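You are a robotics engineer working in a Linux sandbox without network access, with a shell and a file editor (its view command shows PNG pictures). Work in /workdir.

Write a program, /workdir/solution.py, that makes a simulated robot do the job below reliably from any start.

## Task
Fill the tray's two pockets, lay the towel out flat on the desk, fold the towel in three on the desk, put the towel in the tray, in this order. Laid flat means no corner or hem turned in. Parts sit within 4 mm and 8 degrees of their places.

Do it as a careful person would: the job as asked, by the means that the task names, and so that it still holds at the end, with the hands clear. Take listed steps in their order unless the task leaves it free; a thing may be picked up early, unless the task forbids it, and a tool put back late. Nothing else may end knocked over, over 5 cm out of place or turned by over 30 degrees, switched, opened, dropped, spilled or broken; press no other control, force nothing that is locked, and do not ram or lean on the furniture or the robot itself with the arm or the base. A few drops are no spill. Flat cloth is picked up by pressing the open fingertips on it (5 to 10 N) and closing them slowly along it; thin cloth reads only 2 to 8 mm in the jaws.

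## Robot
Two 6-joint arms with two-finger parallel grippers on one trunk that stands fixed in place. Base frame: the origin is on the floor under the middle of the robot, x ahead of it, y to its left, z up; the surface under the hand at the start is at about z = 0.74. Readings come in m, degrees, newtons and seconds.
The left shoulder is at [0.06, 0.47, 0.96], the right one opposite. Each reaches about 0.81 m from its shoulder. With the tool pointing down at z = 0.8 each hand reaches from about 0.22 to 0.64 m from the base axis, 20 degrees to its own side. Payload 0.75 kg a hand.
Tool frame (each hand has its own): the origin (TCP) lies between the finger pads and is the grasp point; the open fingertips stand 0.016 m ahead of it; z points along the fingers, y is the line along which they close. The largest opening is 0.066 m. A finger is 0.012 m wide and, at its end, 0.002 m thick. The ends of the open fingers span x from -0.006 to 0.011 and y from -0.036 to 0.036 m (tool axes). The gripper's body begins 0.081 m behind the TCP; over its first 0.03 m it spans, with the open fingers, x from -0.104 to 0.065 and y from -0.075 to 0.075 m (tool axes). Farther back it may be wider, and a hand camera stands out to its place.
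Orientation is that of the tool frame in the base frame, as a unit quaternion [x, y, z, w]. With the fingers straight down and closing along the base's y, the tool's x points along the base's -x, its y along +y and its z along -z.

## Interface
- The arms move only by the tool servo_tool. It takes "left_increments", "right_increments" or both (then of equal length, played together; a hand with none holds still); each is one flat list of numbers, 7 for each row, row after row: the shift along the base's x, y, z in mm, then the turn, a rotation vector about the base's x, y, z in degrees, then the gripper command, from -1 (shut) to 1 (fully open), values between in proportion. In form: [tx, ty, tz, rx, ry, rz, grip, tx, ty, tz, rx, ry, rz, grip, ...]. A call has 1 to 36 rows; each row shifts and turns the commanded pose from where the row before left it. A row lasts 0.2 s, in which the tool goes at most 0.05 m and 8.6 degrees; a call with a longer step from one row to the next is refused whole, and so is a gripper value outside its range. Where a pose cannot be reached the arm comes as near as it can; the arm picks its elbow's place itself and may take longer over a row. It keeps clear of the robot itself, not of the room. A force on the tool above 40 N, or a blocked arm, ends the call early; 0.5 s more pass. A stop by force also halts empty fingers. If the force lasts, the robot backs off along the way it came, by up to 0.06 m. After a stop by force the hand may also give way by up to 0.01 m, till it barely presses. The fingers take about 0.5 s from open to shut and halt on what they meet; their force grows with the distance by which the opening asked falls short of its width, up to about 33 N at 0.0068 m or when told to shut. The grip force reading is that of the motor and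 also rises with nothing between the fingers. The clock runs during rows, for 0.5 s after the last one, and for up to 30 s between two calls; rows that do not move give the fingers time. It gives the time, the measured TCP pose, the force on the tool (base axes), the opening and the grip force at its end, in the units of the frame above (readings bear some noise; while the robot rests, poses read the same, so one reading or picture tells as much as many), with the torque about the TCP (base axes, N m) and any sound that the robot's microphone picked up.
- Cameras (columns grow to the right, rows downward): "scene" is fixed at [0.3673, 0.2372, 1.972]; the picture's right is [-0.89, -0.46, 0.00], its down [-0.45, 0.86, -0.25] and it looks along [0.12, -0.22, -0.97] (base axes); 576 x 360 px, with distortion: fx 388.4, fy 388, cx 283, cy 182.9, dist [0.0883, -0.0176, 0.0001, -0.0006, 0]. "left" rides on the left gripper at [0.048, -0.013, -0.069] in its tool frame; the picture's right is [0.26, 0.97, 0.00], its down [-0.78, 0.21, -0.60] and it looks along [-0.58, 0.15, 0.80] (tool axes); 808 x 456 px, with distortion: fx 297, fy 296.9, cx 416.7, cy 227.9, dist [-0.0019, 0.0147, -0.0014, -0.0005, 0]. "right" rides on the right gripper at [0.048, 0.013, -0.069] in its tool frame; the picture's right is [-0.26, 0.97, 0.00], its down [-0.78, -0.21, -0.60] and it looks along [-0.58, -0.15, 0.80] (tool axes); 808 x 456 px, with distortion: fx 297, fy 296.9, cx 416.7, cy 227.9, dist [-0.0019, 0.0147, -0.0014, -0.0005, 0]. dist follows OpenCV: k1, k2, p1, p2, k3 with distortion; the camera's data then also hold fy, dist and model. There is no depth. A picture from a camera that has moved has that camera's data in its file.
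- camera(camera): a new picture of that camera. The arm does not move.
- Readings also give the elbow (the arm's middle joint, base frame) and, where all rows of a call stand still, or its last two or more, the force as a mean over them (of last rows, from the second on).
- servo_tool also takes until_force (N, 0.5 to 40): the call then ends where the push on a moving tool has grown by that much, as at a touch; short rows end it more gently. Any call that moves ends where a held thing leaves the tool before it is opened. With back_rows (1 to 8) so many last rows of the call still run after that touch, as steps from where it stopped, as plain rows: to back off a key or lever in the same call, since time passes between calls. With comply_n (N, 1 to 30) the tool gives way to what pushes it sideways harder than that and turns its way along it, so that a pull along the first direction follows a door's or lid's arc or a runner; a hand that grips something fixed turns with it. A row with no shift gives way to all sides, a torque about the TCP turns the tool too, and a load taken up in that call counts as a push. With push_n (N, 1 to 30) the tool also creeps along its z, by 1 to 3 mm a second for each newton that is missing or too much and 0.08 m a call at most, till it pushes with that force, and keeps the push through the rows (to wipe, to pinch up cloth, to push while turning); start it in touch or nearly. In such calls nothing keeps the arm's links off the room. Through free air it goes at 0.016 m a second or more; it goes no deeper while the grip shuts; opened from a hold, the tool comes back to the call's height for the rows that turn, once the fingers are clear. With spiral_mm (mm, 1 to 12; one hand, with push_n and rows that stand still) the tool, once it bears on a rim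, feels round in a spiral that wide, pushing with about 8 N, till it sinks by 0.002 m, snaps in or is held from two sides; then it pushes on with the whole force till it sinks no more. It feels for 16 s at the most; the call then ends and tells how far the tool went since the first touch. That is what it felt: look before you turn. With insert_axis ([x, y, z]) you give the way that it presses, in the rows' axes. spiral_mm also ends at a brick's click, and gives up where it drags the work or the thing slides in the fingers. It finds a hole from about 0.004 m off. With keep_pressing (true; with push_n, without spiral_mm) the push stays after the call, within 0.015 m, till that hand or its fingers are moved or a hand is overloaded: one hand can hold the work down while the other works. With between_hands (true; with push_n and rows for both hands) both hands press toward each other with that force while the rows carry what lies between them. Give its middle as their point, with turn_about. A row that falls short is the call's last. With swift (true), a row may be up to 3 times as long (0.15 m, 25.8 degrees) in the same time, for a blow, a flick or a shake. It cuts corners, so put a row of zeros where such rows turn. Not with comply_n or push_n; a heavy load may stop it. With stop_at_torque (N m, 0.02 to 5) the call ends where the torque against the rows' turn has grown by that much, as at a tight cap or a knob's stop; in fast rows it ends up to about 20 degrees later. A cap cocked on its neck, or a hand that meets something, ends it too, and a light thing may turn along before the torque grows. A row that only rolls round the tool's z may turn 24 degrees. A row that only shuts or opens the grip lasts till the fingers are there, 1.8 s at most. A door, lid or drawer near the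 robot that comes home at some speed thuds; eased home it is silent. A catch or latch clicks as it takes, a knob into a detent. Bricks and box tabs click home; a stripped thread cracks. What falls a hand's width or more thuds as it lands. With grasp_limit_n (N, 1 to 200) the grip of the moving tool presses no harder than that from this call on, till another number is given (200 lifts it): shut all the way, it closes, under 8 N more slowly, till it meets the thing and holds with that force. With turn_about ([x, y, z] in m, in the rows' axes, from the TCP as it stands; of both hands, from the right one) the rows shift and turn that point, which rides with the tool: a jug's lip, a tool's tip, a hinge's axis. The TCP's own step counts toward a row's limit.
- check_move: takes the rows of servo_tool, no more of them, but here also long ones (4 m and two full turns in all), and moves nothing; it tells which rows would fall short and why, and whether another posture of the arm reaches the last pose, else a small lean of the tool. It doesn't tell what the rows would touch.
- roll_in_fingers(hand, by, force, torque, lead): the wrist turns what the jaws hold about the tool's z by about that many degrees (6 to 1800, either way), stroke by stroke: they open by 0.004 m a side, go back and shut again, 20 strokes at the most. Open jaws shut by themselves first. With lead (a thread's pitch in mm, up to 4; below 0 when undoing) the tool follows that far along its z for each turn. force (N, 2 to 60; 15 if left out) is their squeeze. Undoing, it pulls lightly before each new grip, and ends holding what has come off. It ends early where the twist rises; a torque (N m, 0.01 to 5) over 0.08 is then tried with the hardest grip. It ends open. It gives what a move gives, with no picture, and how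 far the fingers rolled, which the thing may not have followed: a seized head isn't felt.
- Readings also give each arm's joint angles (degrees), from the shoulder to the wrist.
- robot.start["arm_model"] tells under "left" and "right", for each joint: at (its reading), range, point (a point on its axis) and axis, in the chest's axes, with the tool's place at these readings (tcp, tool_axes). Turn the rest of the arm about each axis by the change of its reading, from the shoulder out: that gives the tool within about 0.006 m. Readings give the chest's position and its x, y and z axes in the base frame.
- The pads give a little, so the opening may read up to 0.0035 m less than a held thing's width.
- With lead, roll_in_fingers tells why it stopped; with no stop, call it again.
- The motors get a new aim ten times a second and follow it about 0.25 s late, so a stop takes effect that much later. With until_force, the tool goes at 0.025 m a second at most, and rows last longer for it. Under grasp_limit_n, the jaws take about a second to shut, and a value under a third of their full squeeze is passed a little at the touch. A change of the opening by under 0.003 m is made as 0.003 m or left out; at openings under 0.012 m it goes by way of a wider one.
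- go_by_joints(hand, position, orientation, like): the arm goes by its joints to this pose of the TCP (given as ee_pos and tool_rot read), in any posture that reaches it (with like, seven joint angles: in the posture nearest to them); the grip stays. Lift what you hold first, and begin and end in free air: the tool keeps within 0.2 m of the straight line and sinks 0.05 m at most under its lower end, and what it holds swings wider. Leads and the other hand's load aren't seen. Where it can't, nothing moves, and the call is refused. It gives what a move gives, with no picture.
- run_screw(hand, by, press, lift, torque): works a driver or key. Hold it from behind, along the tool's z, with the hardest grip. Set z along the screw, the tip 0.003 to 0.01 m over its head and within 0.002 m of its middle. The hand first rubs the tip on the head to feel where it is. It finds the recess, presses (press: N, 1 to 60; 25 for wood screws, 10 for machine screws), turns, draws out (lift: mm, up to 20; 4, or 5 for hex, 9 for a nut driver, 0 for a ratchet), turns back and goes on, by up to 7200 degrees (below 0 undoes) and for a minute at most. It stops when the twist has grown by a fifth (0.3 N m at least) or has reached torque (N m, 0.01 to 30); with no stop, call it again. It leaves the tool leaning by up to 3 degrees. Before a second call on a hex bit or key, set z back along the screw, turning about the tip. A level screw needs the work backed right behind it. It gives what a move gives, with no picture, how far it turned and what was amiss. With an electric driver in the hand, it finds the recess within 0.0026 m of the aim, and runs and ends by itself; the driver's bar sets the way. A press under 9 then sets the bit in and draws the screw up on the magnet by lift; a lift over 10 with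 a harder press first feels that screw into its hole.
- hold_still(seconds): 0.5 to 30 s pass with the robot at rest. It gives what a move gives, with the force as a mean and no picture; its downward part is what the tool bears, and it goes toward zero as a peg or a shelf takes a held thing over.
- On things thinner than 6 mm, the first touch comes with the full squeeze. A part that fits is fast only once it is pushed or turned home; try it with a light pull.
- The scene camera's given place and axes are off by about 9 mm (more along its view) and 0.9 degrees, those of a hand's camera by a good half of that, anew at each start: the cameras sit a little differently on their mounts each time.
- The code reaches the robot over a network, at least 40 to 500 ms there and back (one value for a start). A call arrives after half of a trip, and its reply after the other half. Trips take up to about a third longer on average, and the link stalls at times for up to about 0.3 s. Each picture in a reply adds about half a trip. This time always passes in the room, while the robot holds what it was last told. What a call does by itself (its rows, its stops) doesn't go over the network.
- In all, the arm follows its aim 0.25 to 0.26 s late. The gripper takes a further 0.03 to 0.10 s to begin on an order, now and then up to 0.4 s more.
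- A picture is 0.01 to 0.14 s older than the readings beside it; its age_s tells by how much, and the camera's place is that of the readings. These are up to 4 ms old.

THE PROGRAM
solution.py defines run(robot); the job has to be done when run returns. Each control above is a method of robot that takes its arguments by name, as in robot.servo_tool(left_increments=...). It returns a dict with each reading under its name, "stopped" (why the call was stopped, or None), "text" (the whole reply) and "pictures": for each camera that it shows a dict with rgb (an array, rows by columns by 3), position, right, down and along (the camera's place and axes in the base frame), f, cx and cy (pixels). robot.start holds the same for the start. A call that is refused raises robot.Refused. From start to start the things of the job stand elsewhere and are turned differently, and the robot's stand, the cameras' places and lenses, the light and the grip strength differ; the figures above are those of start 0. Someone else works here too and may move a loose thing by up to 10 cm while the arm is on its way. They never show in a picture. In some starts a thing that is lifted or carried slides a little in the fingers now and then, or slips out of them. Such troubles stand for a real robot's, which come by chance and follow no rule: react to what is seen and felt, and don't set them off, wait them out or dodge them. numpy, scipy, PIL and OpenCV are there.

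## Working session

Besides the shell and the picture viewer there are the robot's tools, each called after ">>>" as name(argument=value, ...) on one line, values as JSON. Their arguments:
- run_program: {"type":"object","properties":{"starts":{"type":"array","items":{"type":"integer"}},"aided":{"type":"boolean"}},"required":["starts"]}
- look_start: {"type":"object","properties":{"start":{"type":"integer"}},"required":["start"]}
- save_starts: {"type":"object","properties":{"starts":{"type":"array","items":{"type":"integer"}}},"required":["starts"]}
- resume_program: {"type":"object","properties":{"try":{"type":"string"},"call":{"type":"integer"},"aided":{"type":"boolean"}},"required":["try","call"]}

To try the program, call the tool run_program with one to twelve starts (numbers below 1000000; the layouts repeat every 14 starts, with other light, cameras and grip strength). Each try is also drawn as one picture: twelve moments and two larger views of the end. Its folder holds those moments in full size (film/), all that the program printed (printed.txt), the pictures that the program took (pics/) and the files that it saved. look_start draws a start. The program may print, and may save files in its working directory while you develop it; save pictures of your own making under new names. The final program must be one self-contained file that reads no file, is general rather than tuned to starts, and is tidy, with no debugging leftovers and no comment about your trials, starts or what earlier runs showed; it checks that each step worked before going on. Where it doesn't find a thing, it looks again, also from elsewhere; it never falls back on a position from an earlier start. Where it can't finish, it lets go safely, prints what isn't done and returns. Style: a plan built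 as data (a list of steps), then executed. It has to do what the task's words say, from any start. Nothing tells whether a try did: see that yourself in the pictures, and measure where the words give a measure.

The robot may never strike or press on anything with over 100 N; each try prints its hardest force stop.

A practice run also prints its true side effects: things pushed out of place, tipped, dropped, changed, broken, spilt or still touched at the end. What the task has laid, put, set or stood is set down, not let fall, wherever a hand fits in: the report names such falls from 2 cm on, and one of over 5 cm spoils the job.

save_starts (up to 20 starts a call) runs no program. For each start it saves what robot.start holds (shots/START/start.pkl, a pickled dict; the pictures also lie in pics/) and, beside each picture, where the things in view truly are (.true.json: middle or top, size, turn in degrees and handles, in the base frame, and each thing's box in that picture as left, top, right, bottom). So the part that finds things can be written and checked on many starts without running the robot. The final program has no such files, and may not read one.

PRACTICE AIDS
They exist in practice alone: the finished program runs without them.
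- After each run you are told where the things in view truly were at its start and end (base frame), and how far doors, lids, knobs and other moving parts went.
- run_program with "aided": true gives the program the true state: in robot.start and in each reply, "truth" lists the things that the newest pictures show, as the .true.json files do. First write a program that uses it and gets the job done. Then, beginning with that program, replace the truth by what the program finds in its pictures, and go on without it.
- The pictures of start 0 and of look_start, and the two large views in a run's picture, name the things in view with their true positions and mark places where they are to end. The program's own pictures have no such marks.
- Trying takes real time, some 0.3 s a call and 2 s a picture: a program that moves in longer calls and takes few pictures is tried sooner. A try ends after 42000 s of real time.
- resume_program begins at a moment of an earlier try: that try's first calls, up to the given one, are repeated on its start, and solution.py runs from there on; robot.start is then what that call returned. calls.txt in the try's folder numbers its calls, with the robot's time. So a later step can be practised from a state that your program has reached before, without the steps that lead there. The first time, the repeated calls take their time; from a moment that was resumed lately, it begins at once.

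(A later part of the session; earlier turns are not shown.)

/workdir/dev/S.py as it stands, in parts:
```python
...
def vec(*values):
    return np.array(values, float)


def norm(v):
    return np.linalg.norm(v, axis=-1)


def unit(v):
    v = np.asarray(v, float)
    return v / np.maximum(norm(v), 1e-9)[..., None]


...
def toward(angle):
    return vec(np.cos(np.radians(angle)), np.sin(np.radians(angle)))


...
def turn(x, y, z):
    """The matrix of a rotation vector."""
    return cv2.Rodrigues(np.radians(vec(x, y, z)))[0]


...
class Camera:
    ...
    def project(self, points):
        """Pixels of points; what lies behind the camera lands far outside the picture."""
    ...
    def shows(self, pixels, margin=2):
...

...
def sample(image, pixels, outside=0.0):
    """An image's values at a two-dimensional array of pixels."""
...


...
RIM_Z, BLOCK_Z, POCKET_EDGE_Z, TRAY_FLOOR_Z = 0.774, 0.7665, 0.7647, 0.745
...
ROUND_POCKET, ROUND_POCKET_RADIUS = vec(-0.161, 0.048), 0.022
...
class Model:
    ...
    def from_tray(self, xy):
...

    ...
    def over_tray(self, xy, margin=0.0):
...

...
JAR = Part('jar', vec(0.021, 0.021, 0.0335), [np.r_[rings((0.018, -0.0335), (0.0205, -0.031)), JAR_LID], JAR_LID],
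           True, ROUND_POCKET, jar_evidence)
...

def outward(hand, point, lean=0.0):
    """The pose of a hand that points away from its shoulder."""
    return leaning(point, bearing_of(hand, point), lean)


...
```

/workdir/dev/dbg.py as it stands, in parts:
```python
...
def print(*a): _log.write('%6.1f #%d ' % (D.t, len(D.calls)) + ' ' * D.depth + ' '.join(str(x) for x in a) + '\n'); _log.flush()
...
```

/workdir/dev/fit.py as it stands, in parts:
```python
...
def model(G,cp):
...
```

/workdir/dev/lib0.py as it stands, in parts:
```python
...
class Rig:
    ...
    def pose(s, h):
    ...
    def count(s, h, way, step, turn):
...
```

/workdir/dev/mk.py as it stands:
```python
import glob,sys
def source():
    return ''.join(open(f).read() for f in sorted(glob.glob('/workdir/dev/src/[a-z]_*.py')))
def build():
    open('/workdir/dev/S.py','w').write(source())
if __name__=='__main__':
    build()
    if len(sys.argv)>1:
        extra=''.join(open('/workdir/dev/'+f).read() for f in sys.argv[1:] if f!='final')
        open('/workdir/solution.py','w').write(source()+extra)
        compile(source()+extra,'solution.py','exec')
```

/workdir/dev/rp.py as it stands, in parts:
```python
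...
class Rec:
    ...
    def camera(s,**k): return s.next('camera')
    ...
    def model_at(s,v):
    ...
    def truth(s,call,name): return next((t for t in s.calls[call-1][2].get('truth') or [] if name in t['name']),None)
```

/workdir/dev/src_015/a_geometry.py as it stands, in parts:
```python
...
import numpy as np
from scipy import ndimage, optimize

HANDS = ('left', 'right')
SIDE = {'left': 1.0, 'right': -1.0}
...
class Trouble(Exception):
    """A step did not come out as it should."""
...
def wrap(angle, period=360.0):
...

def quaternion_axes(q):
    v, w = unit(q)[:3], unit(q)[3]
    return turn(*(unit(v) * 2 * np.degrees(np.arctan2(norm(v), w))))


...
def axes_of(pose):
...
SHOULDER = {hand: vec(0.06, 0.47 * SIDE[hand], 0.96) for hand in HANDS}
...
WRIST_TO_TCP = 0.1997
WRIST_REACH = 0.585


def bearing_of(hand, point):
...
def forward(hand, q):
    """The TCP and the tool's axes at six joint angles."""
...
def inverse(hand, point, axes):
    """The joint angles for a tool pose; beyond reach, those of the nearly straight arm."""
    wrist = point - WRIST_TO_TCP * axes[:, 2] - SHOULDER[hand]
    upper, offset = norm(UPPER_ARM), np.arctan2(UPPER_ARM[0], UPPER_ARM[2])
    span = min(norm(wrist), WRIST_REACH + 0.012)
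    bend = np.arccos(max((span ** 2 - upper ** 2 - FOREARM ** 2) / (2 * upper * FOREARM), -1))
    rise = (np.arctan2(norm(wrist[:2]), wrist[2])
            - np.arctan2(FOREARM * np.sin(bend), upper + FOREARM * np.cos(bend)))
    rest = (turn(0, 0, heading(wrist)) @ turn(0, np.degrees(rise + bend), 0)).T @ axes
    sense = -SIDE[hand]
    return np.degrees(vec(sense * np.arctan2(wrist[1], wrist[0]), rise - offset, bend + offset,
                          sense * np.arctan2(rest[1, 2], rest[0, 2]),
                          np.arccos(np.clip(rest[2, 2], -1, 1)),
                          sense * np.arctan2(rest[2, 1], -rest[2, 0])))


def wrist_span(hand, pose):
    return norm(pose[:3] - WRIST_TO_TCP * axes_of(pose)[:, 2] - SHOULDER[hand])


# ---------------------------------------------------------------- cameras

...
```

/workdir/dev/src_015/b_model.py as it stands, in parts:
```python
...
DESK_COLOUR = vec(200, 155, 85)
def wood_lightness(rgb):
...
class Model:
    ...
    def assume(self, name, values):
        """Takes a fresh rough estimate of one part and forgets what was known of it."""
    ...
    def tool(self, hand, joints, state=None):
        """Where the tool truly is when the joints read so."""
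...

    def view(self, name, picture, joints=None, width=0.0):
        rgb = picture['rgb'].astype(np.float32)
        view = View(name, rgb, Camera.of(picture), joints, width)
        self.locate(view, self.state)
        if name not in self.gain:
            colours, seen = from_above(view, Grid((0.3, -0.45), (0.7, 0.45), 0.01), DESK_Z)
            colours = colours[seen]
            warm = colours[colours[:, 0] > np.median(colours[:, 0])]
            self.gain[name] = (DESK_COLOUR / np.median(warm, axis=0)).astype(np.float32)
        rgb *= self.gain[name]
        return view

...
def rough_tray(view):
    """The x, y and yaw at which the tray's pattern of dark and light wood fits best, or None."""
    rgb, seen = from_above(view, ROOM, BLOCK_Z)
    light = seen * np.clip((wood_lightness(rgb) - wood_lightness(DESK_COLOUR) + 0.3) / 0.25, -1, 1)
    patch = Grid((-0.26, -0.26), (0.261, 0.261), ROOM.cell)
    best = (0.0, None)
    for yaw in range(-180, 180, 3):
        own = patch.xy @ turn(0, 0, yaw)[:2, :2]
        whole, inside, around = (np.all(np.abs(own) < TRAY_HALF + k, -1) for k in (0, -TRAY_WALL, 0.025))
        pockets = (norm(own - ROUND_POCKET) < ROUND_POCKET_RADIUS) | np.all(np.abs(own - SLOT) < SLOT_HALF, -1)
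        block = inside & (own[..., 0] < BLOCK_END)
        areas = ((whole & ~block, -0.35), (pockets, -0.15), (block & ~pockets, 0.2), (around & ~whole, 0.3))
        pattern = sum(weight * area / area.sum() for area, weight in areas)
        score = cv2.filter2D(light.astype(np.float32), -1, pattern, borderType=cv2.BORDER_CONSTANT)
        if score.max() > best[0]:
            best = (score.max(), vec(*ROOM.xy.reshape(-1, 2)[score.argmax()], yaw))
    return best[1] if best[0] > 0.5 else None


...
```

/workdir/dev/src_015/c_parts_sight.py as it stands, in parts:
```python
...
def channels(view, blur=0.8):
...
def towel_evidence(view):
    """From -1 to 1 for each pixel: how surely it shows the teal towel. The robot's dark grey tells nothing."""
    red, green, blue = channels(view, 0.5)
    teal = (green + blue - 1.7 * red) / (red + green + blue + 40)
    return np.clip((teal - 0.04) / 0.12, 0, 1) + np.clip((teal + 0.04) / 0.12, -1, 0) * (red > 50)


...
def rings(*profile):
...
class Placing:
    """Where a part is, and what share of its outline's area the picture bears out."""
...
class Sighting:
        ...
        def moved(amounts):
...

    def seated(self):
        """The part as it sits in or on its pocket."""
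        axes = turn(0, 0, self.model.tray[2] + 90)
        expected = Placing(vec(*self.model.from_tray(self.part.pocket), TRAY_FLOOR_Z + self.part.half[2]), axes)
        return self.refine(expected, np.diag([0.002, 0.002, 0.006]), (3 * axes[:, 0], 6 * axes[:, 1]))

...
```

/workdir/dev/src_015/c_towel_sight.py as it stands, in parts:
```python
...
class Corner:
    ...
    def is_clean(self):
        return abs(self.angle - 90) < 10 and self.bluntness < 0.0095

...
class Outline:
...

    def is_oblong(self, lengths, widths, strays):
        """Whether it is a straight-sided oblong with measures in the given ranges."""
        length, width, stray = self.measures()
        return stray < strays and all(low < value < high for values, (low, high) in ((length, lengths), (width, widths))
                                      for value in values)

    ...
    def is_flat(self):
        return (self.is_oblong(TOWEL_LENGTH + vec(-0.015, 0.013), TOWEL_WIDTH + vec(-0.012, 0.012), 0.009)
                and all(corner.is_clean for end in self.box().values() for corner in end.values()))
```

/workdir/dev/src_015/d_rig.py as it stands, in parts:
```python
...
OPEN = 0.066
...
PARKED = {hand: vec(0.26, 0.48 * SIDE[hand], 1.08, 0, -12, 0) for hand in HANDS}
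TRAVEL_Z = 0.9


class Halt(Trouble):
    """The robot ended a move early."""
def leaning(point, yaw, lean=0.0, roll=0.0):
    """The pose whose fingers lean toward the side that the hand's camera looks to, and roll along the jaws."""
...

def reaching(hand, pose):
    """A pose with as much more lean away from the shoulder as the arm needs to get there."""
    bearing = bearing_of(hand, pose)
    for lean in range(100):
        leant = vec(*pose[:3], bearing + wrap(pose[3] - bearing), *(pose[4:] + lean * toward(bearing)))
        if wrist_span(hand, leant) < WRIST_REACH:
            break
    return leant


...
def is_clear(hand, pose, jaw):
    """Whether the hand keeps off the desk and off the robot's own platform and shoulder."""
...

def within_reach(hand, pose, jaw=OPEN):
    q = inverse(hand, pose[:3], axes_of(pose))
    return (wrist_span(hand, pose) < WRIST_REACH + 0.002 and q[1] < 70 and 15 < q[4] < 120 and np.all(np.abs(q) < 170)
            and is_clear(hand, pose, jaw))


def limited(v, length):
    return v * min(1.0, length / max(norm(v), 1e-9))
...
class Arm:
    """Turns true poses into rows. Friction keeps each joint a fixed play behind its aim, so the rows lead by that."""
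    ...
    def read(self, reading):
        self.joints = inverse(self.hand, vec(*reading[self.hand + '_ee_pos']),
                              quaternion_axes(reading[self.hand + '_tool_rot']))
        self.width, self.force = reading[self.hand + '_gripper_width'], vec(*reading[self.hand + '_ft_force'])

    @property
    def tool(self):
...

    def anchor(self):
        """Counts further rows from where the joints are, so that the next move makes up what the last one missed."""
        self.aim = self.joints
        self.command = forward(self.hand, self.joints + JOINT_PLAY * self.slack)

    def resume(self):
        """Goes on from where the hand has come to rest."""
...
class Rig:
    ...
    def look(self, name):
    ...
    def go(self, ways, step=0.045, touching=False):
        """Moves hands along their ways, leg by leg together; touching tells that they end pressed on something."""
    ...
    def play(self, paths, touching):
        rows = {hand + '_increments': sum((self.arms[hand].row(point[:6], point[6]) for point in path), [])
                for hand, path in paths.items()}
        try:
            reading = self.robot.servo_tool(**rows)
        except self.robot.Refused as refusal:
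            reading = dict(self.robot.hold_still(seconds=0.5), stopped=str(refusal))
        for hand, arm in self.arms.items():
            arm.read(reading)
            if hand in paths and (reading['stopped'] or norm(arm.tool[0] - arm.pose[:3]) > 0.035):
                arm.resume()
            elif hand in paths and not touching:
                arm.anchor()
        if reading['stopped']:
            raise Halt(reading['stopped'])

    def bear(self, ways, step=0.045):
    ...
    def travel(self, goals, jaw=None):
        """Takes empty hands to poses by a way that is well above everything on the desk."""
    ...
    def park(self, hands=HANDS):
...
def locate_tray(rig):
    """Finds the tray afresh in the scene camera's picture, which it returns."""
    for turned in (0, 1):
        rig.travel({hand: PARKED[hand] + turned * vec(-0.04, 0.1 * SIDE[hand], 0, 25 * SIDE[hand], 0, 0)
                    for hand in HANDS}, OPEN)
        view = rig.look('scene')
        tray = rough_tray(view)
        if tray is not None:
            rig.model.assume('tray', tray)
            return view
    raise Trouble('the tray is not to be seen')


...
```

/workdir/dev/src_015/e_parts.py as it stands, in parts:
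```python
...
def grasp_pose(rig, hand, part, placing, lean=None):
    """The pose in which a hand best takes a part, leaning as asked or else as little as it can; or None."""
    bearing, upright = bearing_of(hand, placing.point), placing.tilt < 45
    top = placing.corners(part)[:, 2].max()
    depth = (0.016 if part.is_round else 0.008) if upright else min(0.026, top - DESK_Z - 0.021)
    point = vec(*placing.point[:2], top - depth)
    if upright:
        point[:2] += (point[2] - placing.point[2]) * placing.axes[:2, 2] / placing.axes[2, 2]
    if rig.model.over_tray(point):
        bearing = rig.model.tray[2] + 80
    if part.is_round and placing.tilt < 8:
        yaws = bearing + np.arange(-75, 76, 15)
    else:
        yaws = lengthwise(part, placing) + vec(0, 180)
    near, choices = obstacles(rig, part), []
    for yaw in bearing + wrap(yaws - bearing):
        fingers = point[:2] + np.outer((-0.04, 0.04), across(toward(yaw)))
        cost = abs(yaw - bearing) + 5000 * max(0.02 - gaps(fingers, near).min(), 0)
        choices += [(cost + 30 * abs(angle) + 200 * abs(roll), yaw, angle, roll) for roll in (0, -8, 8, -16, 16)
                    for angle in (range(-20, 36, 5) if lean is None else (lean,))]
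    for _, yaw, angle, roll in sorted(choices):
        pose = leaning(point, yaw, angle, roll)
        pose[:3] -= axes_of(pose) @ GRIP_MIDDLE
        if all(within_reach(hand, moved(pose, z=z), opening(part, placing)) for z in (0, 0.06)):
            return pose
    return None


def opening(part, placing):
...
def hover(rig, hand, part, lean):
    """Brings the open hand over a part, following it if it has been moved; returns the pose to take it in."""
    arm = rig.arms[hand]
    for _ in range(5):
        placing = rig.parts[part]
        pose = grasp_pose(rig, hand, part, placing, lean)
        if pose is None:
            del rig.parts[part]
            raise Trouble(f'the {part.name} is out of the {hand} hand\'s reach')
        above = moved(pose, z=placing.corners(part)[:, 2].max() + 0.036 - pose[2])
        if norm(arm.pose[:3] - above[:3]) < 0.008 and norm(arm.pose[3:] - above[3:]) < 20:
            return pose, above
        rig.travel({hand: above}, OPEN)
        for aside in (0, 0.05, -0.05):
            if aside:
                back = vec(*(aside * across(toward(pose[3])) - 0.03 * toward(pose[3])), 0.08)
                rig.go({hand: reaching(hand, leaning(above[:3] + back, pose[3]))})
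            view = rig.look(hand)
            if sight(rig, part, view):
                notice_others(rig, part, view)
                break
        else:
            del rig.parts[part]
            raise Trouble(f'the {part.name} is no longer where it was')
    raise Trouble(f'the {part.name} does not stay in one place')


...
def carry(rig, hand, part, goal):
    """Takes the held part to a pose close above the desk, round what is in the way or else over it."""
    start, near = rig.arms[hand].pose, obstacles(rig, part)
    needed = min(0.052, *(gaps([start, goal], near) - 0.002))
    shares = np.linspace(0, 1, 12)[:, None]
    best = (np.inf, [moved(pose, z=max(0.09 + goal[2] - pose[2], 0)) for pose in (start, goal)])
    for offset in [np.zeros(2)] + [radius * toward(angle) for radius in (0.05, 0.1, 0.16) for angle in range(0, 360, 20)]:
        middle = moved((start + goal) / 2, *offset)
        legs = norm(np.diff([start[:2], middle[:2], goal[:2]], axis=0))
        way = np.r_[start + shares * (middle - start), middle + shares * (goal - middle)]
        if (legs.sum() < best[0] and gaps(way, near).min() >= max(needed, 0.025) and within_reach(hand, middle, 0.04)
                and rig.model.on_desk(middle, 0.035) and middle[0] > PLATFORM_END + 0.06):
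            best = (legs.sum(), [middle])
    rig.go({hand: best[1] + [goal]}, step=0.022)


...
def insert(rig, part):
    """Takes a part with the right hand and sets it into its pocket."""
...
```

```bash
cd /workdir/dev; cat > t30.py <<'E'
from rp import *
def lid_share(view, model):
    angles = np.arange(0, 360, 6)
    circle = np.array([(*(JAR.half[0] * toward(a)), 0) for a in angles])
    top = vec(*model.from_tray(ROUND_POCKET), TRAY_FLOOR_Z + 2 * JAR.half[2] - 0.0005)
    smooth = np.log(cv2.GaussianBlur(view.rgb, (0, 0), 1.0) + 20)
    slopes = [cv2.Sobel(smooth, cv2.CV_32F, *o, scale=1/8) for o in ((1, 0), (0, 1))]
    shifts = np.mgrid[-4:4.1:0.5, -4:4.1:0.5, -2:2.1:2].reshape(3, -1).T / 1000
    pixels = view.camera.project(top + shifts[:, None] + circle)
    normal = unit(pixels - pixels.mean(1, keepdims=True))
    gx, gy = (sample(s, pixels) for s in slopes)
    acr = norm(gx * normal[..., :1] + gy * normal[..., 1:]); alo = norm(gx * normal[..., 1:] - gy * normal[..., :1])
    seen = view.camera.shows(pixels) & (sample(view.hidden, pixels) == 0)
    share = np.sum(seen & (acr > 0.02) & (acr > 2 * alo), 1) / np.maximum(seen.sum(1), 30)
    k = share.argmax()
    return share[k], shifts[k] * 1000, seen[k].sum()
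for run in sorted(os.path.basename(d) for d in glob.glob('/workdir/runs/01[45]_start*')):
    try: R=Rec(run)
    except Exception as e: print(run,e); continue
    out=[]
    for v in R.views:
        if v['name']!='right' or not v['stack'] or v['stack'][0] not in('insert','survey','stow','bring'): continue
        t=R.truth(v['call'],'jar'); T=R.truth(v['call'],'gift tray')
        if T is None: continue
        m=R.model_at(v)
        p=v['arms']['right'][0]
        if not m.over_tray(p,0.04) or v['stack'][0]=='survey': continue
        m,view=R.view(v['call'],m); sh,k,n=lid_share(view,m)
        off=None if t is None else np.r_[(np.array(t['centre'][:2])-T['centre'][:2])@turn(0,0,T['yaw']+90)[:2,:2]-ROUND_POCKET,t['centre'][2]-0.7785]*1000
        seated=off is not None and norm(off[:2])<3 and off[2]<3
        out.append('%s%.2f(%d,z%.2f)'%('S' if seated else 'n',sh,n,p[2]))
    print(run,' '.join(out[:16]))
E
python3 t30.py
```

```text
014_start33 n0.38(53,z0.84) n0.38(45,z0.82) S0.92(60,z0.86) S1.00(31,z0.93) S0.97(60,z0.85) S0.92(60,z0.85) n0.58(60,z0.85) n0.40(45,z0.84) n0.43(49,z0.82) S0.90(60,z0.86) S1.00(31,z0.93) S0.00(0,z0.84) S0.63(60,z0.82) S0.77(60,z0.86)
014_start34 
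014_start35 n0.30(22,z0.84) n0.42(48,z0.82) S0.92(60,z0.86) S0.00(0,z0.83) S0.63(60,z0.81) S0.88(52,z0.93) S0.75(60,z0.83) S0.80(60,z0.85) S0.00(0,z0.83) S0.60(60,z0.81) S0.75(60,z0.95) S0.92(60,z0.95) S0.80(60,z0.84) S0.00(0,z0.83) S0.60(60,z0.81) S0.93(60,z0.95)
014_start36 n0.42(48,z0.84) n0.40(48,z0.82) S0.93(60,z0.87) S0.00(0,z0.83) S0.90(60,z0.81) S0.87(60,z0.86)
014_start37 n0.35(60,z0.84) n0.43(49,z0.82) S0.95(60,z0.86) S0.00(0,z0.83) S0.62(52,z0.81) S0.83(60,z0.85)
014_start38 n0.43(37,z0.84) n0.38(47,z0.82) S0.90(60,z0.86) S0.00(0,z0.83) S0.53(60,z0.81) S0.77(60,z0.86)
014_start39 
014_start40 n0.13(26,z0.93) n0.40(60,z0.84) n0.40(50,z0.83) S0.90(60,z0.87) S0.00(0,z0.83) S0.60(45,z0.81) S0.80(60,z0.86)
014_start41 n0.39(51,z0.84) n0.49(47,z0.82) S0.90(60,z0.86) S0.00(0,z0.83) S0.60(60,z0.82) S0.85(60,z0.86)
014_start42 n0.38(32,z0.93) n0.35(51,z0.84) n0.43(47,z0.82) n0.41(49,z0.82) S0.90(60,z0.86) S0.00(0,z0.83) S0.62(60,z0.81) S0.82(60,z0.85)
014_start43 n0.33(60,z0.84) n0.41(49,z0.82) S0.93(60,z0.86) S0.00(0,z0.83) S0.59(58,z0.81) S0.85(60,z0.85)
014_start44 n0.36(39,z0.93) n0.22(32,z0.83) n0.37(60,z0.91) n0.43(60,z0.85) n0.25(60,z0.93) n0.39(46,z0.84) n0.38(47,z0.82) n0.36(45,z0.82) n0.38(48,z0.82) S0.93(60,z0.86) S0.00(0,z0.83) S0.52(60,z0.81) S0.80(60,z0.85)
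015_start45 n0.37(46,z0.84) n0.41(44,z0.82) S0.92(60,z0.86) S0.00(0,z0.83) S0.63(60,z0.81) S0.85(60,z0.85)
015_start46 n0.35(60,z0.84) n0.44(48,z0.82) S0.92(60,z0.86) S0.00(0,z0.83) S0.63(60,z0.81) S0.80(60,z0.85)
015_start47 n0.43(46,z0.84) n0.53(51,z0.83) S0.93(60,z0.87) S0.00(0,z0.83) S0.63(60,z0.81) S0.75(60,z0.85) S0.62(60,z1.00) S0.00(0,z1.09) S0.37(19,z0.78) S0.76(46,z1.00)
015_start48 n0.35(60,z0.84) n0.34(44,z0.82) S0.93(60,z0.86) S0.00(0,z0.83) S0.55(60,z0.81) S0.78(60,z0.85) S0.75(60,z1.00) S0.00(0,z1.09) S0.30(24,z0.78) S0.73(60,z1.00)
015_start49 n0.43(56,z0.86) n0.45(60,z0.84) S0.90(60,z0.88) S0.90(60,z0.86) S1.00(30,z0.93) S0.95(60,z0.85) S0.88(60,z0.93) S1.00(52,z0.93) S0.90(60,z0.84) S0.85(60,z0.92) S0.98(55,z0.92) S0.90(60,z0.85) S0.87(60,z0.93) S0.98(53,z0.93) S0.92(60,z0.85) S0.90(60,z0.93)
015_start50 
015_start51 n0.37(60,z0.86) n0.48(56,z0.84) S0.92(60,z0.89) S0.00(0,z0.83) S0.63(60,z0.81) S0.80(60,z0.85)
015_start52 n0.37(60,z0.84) n0.40(45,z0.82) S0.93(60,z0.86) S0.90(28,z0.93) S0.93(60,z0.85) S0.92(60,z0.93) S0.93(60,z0.83) S0.83(60,z0.91) S1.00(60,z0.91) S0.93(60,z0.83) S0.92(60,z0.91) S0.95(60,z0.85) S0.83(60,z0.93) S0.98(53,z0.93) S0.75(60,z0.95) S0.95(60,z0.84)
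015_start53 n0.34(53,z0.84) n0.36(45,z0.82) n0.51(45,z0.82) S0.87(60,z0.86) S0.00(0,z0.83) S0.68(60,z0.81) S0.83(60,z0.85)
015_start54 n0.33(29,z0.93) n0.27(28,z0.93) n0.38(60,z0.86) n0.53(60,z0.84) S0.93(60,z0.88) S0.00(0,z0.84) S0.64(47,z0.82) S0.80(60,z0.86)
015_start55 n0.40(60,z0.84) n0.51(51,z0.82) S0.93(60,z0.86) S0.00(0,z0.83) S0.58(50,z0.81) S0.88(60,z0.85)
015_start56 n0.35(60,z0.84) n0.42(45,z0.82) S0.93(60,z0.86) S0.00(0,z0.83) S0.58(60,z0.81) S0.90(60,z0.85)
```

```bash
cd /workdir
python3 - <<'E'
import re
def sub(path, pairs):
    s=open(path).read()
    for a,b in pairs:
        assert s.count(a)==1,(path,a,s.count(a))
        s=s.replace(a,b)
    open(path,'w').write(s)
sub('dev/src/a_geometry.py',[
("from scipy import ndimage, optimize\n","from scipy import ndimage, optimize\nfrom scipy.spatial.transform import Rotation\n"),
('''def quaternion_axes(q):
    v, w = unit(q)[:3], unit(q)[3]
    return turn(*(unit(v) * 2 * np.degrees(np.arctan2(norm(v), w))))
''','''def quaternion_axes(q):
    return Rotation.from_quat(q).as_matrix()
'''),
("WRIST_REACH = 0.585\n","LONGEST_SPAN, WORKING_SPAN, EASY_SPAN = 0.603, 0.587, 0.575  # from shoulder to wrist\n"),
("span = min(norm(wrist), WRIST_REACH + 0.012)","span = min(norm(wrist), LONGEST_SPAN)"),
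('''def wrist_span(hand, pose):
    return norm(pose[:3] - WRIST_TO_TCP * axes_of(pose)[:, 2] - SHOULDER[hand])


''',''),
])
sub('dev/src/b_model.py',[
('''    def view(self, name, picture, joints=None, width=0.0):''','''    def wrist_span(self, hand, pose):
        """How far the arm has to stretch from shoulder to wrist for a pose."""
        shoulder = SHOULDER[hand] + self.state[self.part[hand]][6:9]
        return norm(pose[:3] - WRIST_TO_TCP * axes_of(pose)[:, 2] - shoulder)

    def view(self, name, picture, joints=None, width=0.0):'''),
('''    light = seen * np.clip((wood_lightness(rgb) - wood_lightness(DESK_COLOUR) + 0.3) / 0.25, -1, 1)
''','''    seen &= rgb[..., 2] < rgb[..., 0] + 15
    light = seen * np.clip((wood_lightness(rgb) - wood_lightness(DESK_COLOUR) + 0.3) / 0.25, -1, 1)
'''),
("best[0] > 0.5 else","best[0] > 0.36 else"),
])
sub('dev/src/c_parts_sight.py',[
("return np.clip((teal - 0.04) / 0.12, 0, 1) + np","return np.clip((teal - 0.04) / 0.12, 0, 1) * (red < 170) + np"),
('''    def seated(self):
        """The part as it sits in or on its pocket."""
        axes = turn(0, 0, self.model.tray[2] + 90)
        expected = Placing(vec(*self.model.from_tray(self.part.pocket), TRAY_FLOOR_Z + self.part.half[2]), axes)
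''','''    def rim_share(self, placing):
        """How much of an upright round part's top rim runs along edges of the picture, give or take a little."""
        circle = rings((self.part.half[0], self.part.half[2]))
        shifts = np.mgrid[-3:3.1:0.5, -3:3.1:0.5, -2:2.1:2].reshape(3, -1).T / 1000
        pixels = self.view.camera.project(placing.point + shifts[:, None] + circle)
        normal = unit(pixels - pixels.mean(1, keepdims=True))
        smooth = np.log(cv2.GaussianBlur(self.view.rgb, (0, 0), 1.0) + 20)
        down, right = (sample(slope, pixels) for slope in np.gradient(smooth, axis=(0, 1)))
        over = norm(right * normal[..., :1] + down * normal[..., 1:])
        along = norm(right * normal[..., 1:] - down * normal[..., :1])
        seen = self.view.camera.shows(pixels) & (sample(self.view.hidden, pixels) == 0)
        return np.max(np.sum(seen & (over > 0.02) & (over > 2 * along), 1) / np.maximum(seen.sum(1), 0.6 * len(circle)))

    def seated(self):
        """The part as it sits in or on its pocket."""
        axes = turn(0, 0, self.model.tray[2] + 90)
        expected = Placing(vec(*self.model.from_tray(self.part.pocket), TRAY_FLOOR_Z + self.part.half[2]), axes, 1.0)
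        if self.part.is_round and self.rim_share(expected) > 0.72:
            return expected
'''),
])
sub('dev/src/d_rig.py',[
('''def reaching(hand, pose):
    """A pose with as much more lean away from the shoulder as the arm needs to get there."""
    bearing = bearing_of(hand, pose)
    for lean in range(100):
        leant = vec(*pose[:3], bearing + wrap(pose[3] - bearing), *(pose[4:] + lean * toward(bearing)))
        if wrist_span(hand, leant) < WRIST_REACH:
            break
    return leant
''','''def outward(hand, point, lean=0.0):
    """The pose of a hand that points away from its shoulder."""
    return leaning(point, bearing_of(hand, point), lean)
'''),
('''def within_reach(hand, pose, jaw=OPEN):
    q = inverse(hand, pose[:3], axes_of(pose))
    return (wrist_span(hand, pose) < WRIST_REACH + 0.002 and q[1] < 70 and 15 < q[4] < 120 and np.all(np.abs(q) < 170)
            and is_clear(hand, pose, jaw))


''',''),
('''        self.width, self.force = reading[self.hand + '_gripper_width'], vec(*reading[self.hand + '_ft_force'])
''','''        self.width, self.force = reading[self.hand + '_gripper_width'], vec(*reading[self.hand + '_ft_force'])
        self.is_locked = reading[self.hand + '_joint angles'][3] < STRAIGHT_ELBOW
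'''),
("TRAVEL_Z = 0.9\n","TRAVEL_Z = 0.9\nSTRAIGHT_ELBOW = 12.0\n"),
('''    def anchor(self):''','''    def reaches(self, pose, jaw=OPEN):
        q = self.model.joints(self.hand, pose)
        return (self.model.wrist_span(self.hand, pose) < WORKING_SPAN and q[1] < 69 and 15 < q[4] < 120
                and np.all(np.abs(q) < 170) and is_clear(self.hand, pose, jaw))

    def reaching(self, pose):
        """A pose with as much more lean away from the shoulder as the arm needs to get there with ease."""
        bearing = bearing_of(self.hand, pose)
        for lean in range(88):
            leant = vec(*pose[:3], bearing + wrap(pose[3] - bearing), *(pose[4:] + lean * toward(bearing)))
            if self.model.wrist_span(self.hand, leant) < EASY_SPAN:
                break
        return leant

    def anchor(self):'''),
('''        if reading['stopped']:
            raise Halt(reading['stopped'])
''','''        locked = [hand for hand in paths if self.arms[hand].is_locked]
        for hand in locked:
            self.unlock(hand)
        if reading['stopped'] or locked:
            raise Halt(reading['stopped'] or 'an arm was overstretched')

    def unlock(self, hand):
        """Bends an elbow that has swung through its straight place, from where no row brings it back."""
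        arm = self.arms[hand]
        x, y, z = arm.tool[0] - vec(*(0.08 * toward(bearing_of(hand, arm.pose))), 0)
        joints = self.model.joints(hand, arm.reaching(outward(hand, (x, y, max(z, TRAVEL_Z)))))
        point, axes = forward(hand, joints)
        try:
            arm.read(self.robot.go_by_joints(hand=hand, position=point.tolist(), like=np.insert(joints, 2, 0).tolist(),
                                             orientation=Rotation.from_matrix(axes).as_quat().tolist()))
        except self.robot.Refused as refusal:
            raise Halt(str(refusal)) from None
        arm.resume()
'''),
('''    """Finds the tray afresh in the scene camera's picture, which it returns."""
    for turned in (0, 1):
        rig.travel({hand: PARKED[hand] + turned * vec(-0.04, 0.1 * SIDE[hand], 0, 25 * SIDE[hand], 0, 0)
                    for hand in HANDS}, OPEN)
        view = rig.look('scene')
        tray = rough_tray(view)
        if tray is not None:
            rig.model.assume('tray', tray)
            return view
    raise Trouble('the tray is not to be seen')
''','''    """Finds the tray afresh, if need be with the right hand's camera; returns the scene camera's view."""
    rig.park()
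    scene = rig.look('scene')
    tray = rough_tray(scene)
    for y in (-0.3, -0.4, -0.15):
        if tray is None:
            rig.travel({'right': leaning((0.42, y, 1.13), -90, -8)}, OPEN)
            tray = rough_tray(rig.look('right'))
    if tray is None:
        raise Trouble('the tray is not to be seen')
    rig.model.assume('tray', tray)
    return scene
'''),
])
sub('dev/src/e_parts.py',[
("if all(within_reach(hand, moved(pose, z=z), opening(part, placing)) for z in (0, 0.06)):","if all(rig.arms[hand].reaches(moved(pose, z=z), opening(part, placing)) for z in (0, 0.06)):"),
("rig.go({hand: reaching(hand, leaning(above[:3] + back, pose[3]))})","rig.go({hand: arm.reaching(leaning(above[:3] + back, pose[3]))})"),
("and within_reach(hand, middle, 0.04)","and rig.arms[hand].reaches(middle, 0.04)"),
])
sub('dev/src/c_towel_sight.py',[
("return abs(self.angle - 90) < 10 and self.bluntness < 0.0095","return abs(self.angle - 90) < 11 and self.bluntness < 0.0105"),
("TOWEL_WIDTH + vec(-0.012, 0.012), 0.009)","TOWEL_WIDTH + vec(-0.0155, 0.012), 0.0115)"),
('''    def is_oblong(self''','''    def short_end(self):
        """The middle of the narrow end that lies more to the right and ahead, and the way inward from there."""
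        middle, size, angle = cv2.minAreaRect(self.rim.astype(np.float32))
        along = toward(angle + 90 * (size[1] > size[0]))
        inward = along * np.sign(along @ toward(135))
        return middle - max(size) / 2 * inward, inward

    def is_oblong(self'''),
])
E
grep -n "teal" -n dev/src/*.py | head; python3 - <<'E'
import sys; sys.path.insert(0,'/workdir/dev')
import os; os.chdir('/workdir/dev')
from rp import *
# brightest red seen on true towel pixels
for s in (45,47,48,51,53,54,55,56):
    R=Rec('015_start%d'%s); out=[]
    for v in R.views[-40::8]:
        m,view=R.view(v['call']); r,g,b=channels(view,0.5); t=(g+b-1.7*r)/(r+g+b+40)>0.1
        t=ndimage.binary_opening(t,np.ones((9,9)))
        if t.sum(): out.append(int(np.percentile(r[t],99.9)))
    print(s,out)
E
```

```text
dev/src/c_parts_sight.py:14:    """From -1 to 1 for each pixel: how surely it shows the teal towel. The robot's dark grey tells nothing."""
dev/src/c_parts_sight.py:16:    teal = (green + blue - 1.7 * red) / (red + green + blue + 40)
dev/src/c_parts_sight.py:17:    return np.clip((teal - 0.04) / 0.12, 0, 1) * (red < 170) + np.clip((teal + 0.04) / 0.12, -1, 0) * (red > 50)
45 [117, 125, 105, 100, 105]
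47 [105, 143, 122, 122, 115]
48 [112, 128, 118, 139]
51 [136, 117, 141, 107]
53 [135, 125, 122, 115, 140]
54 [121, 143, 133, 102, 102]
55 [125, 147, 123, 121, 147]
56 [104, 188, 96, 100, 128]
```

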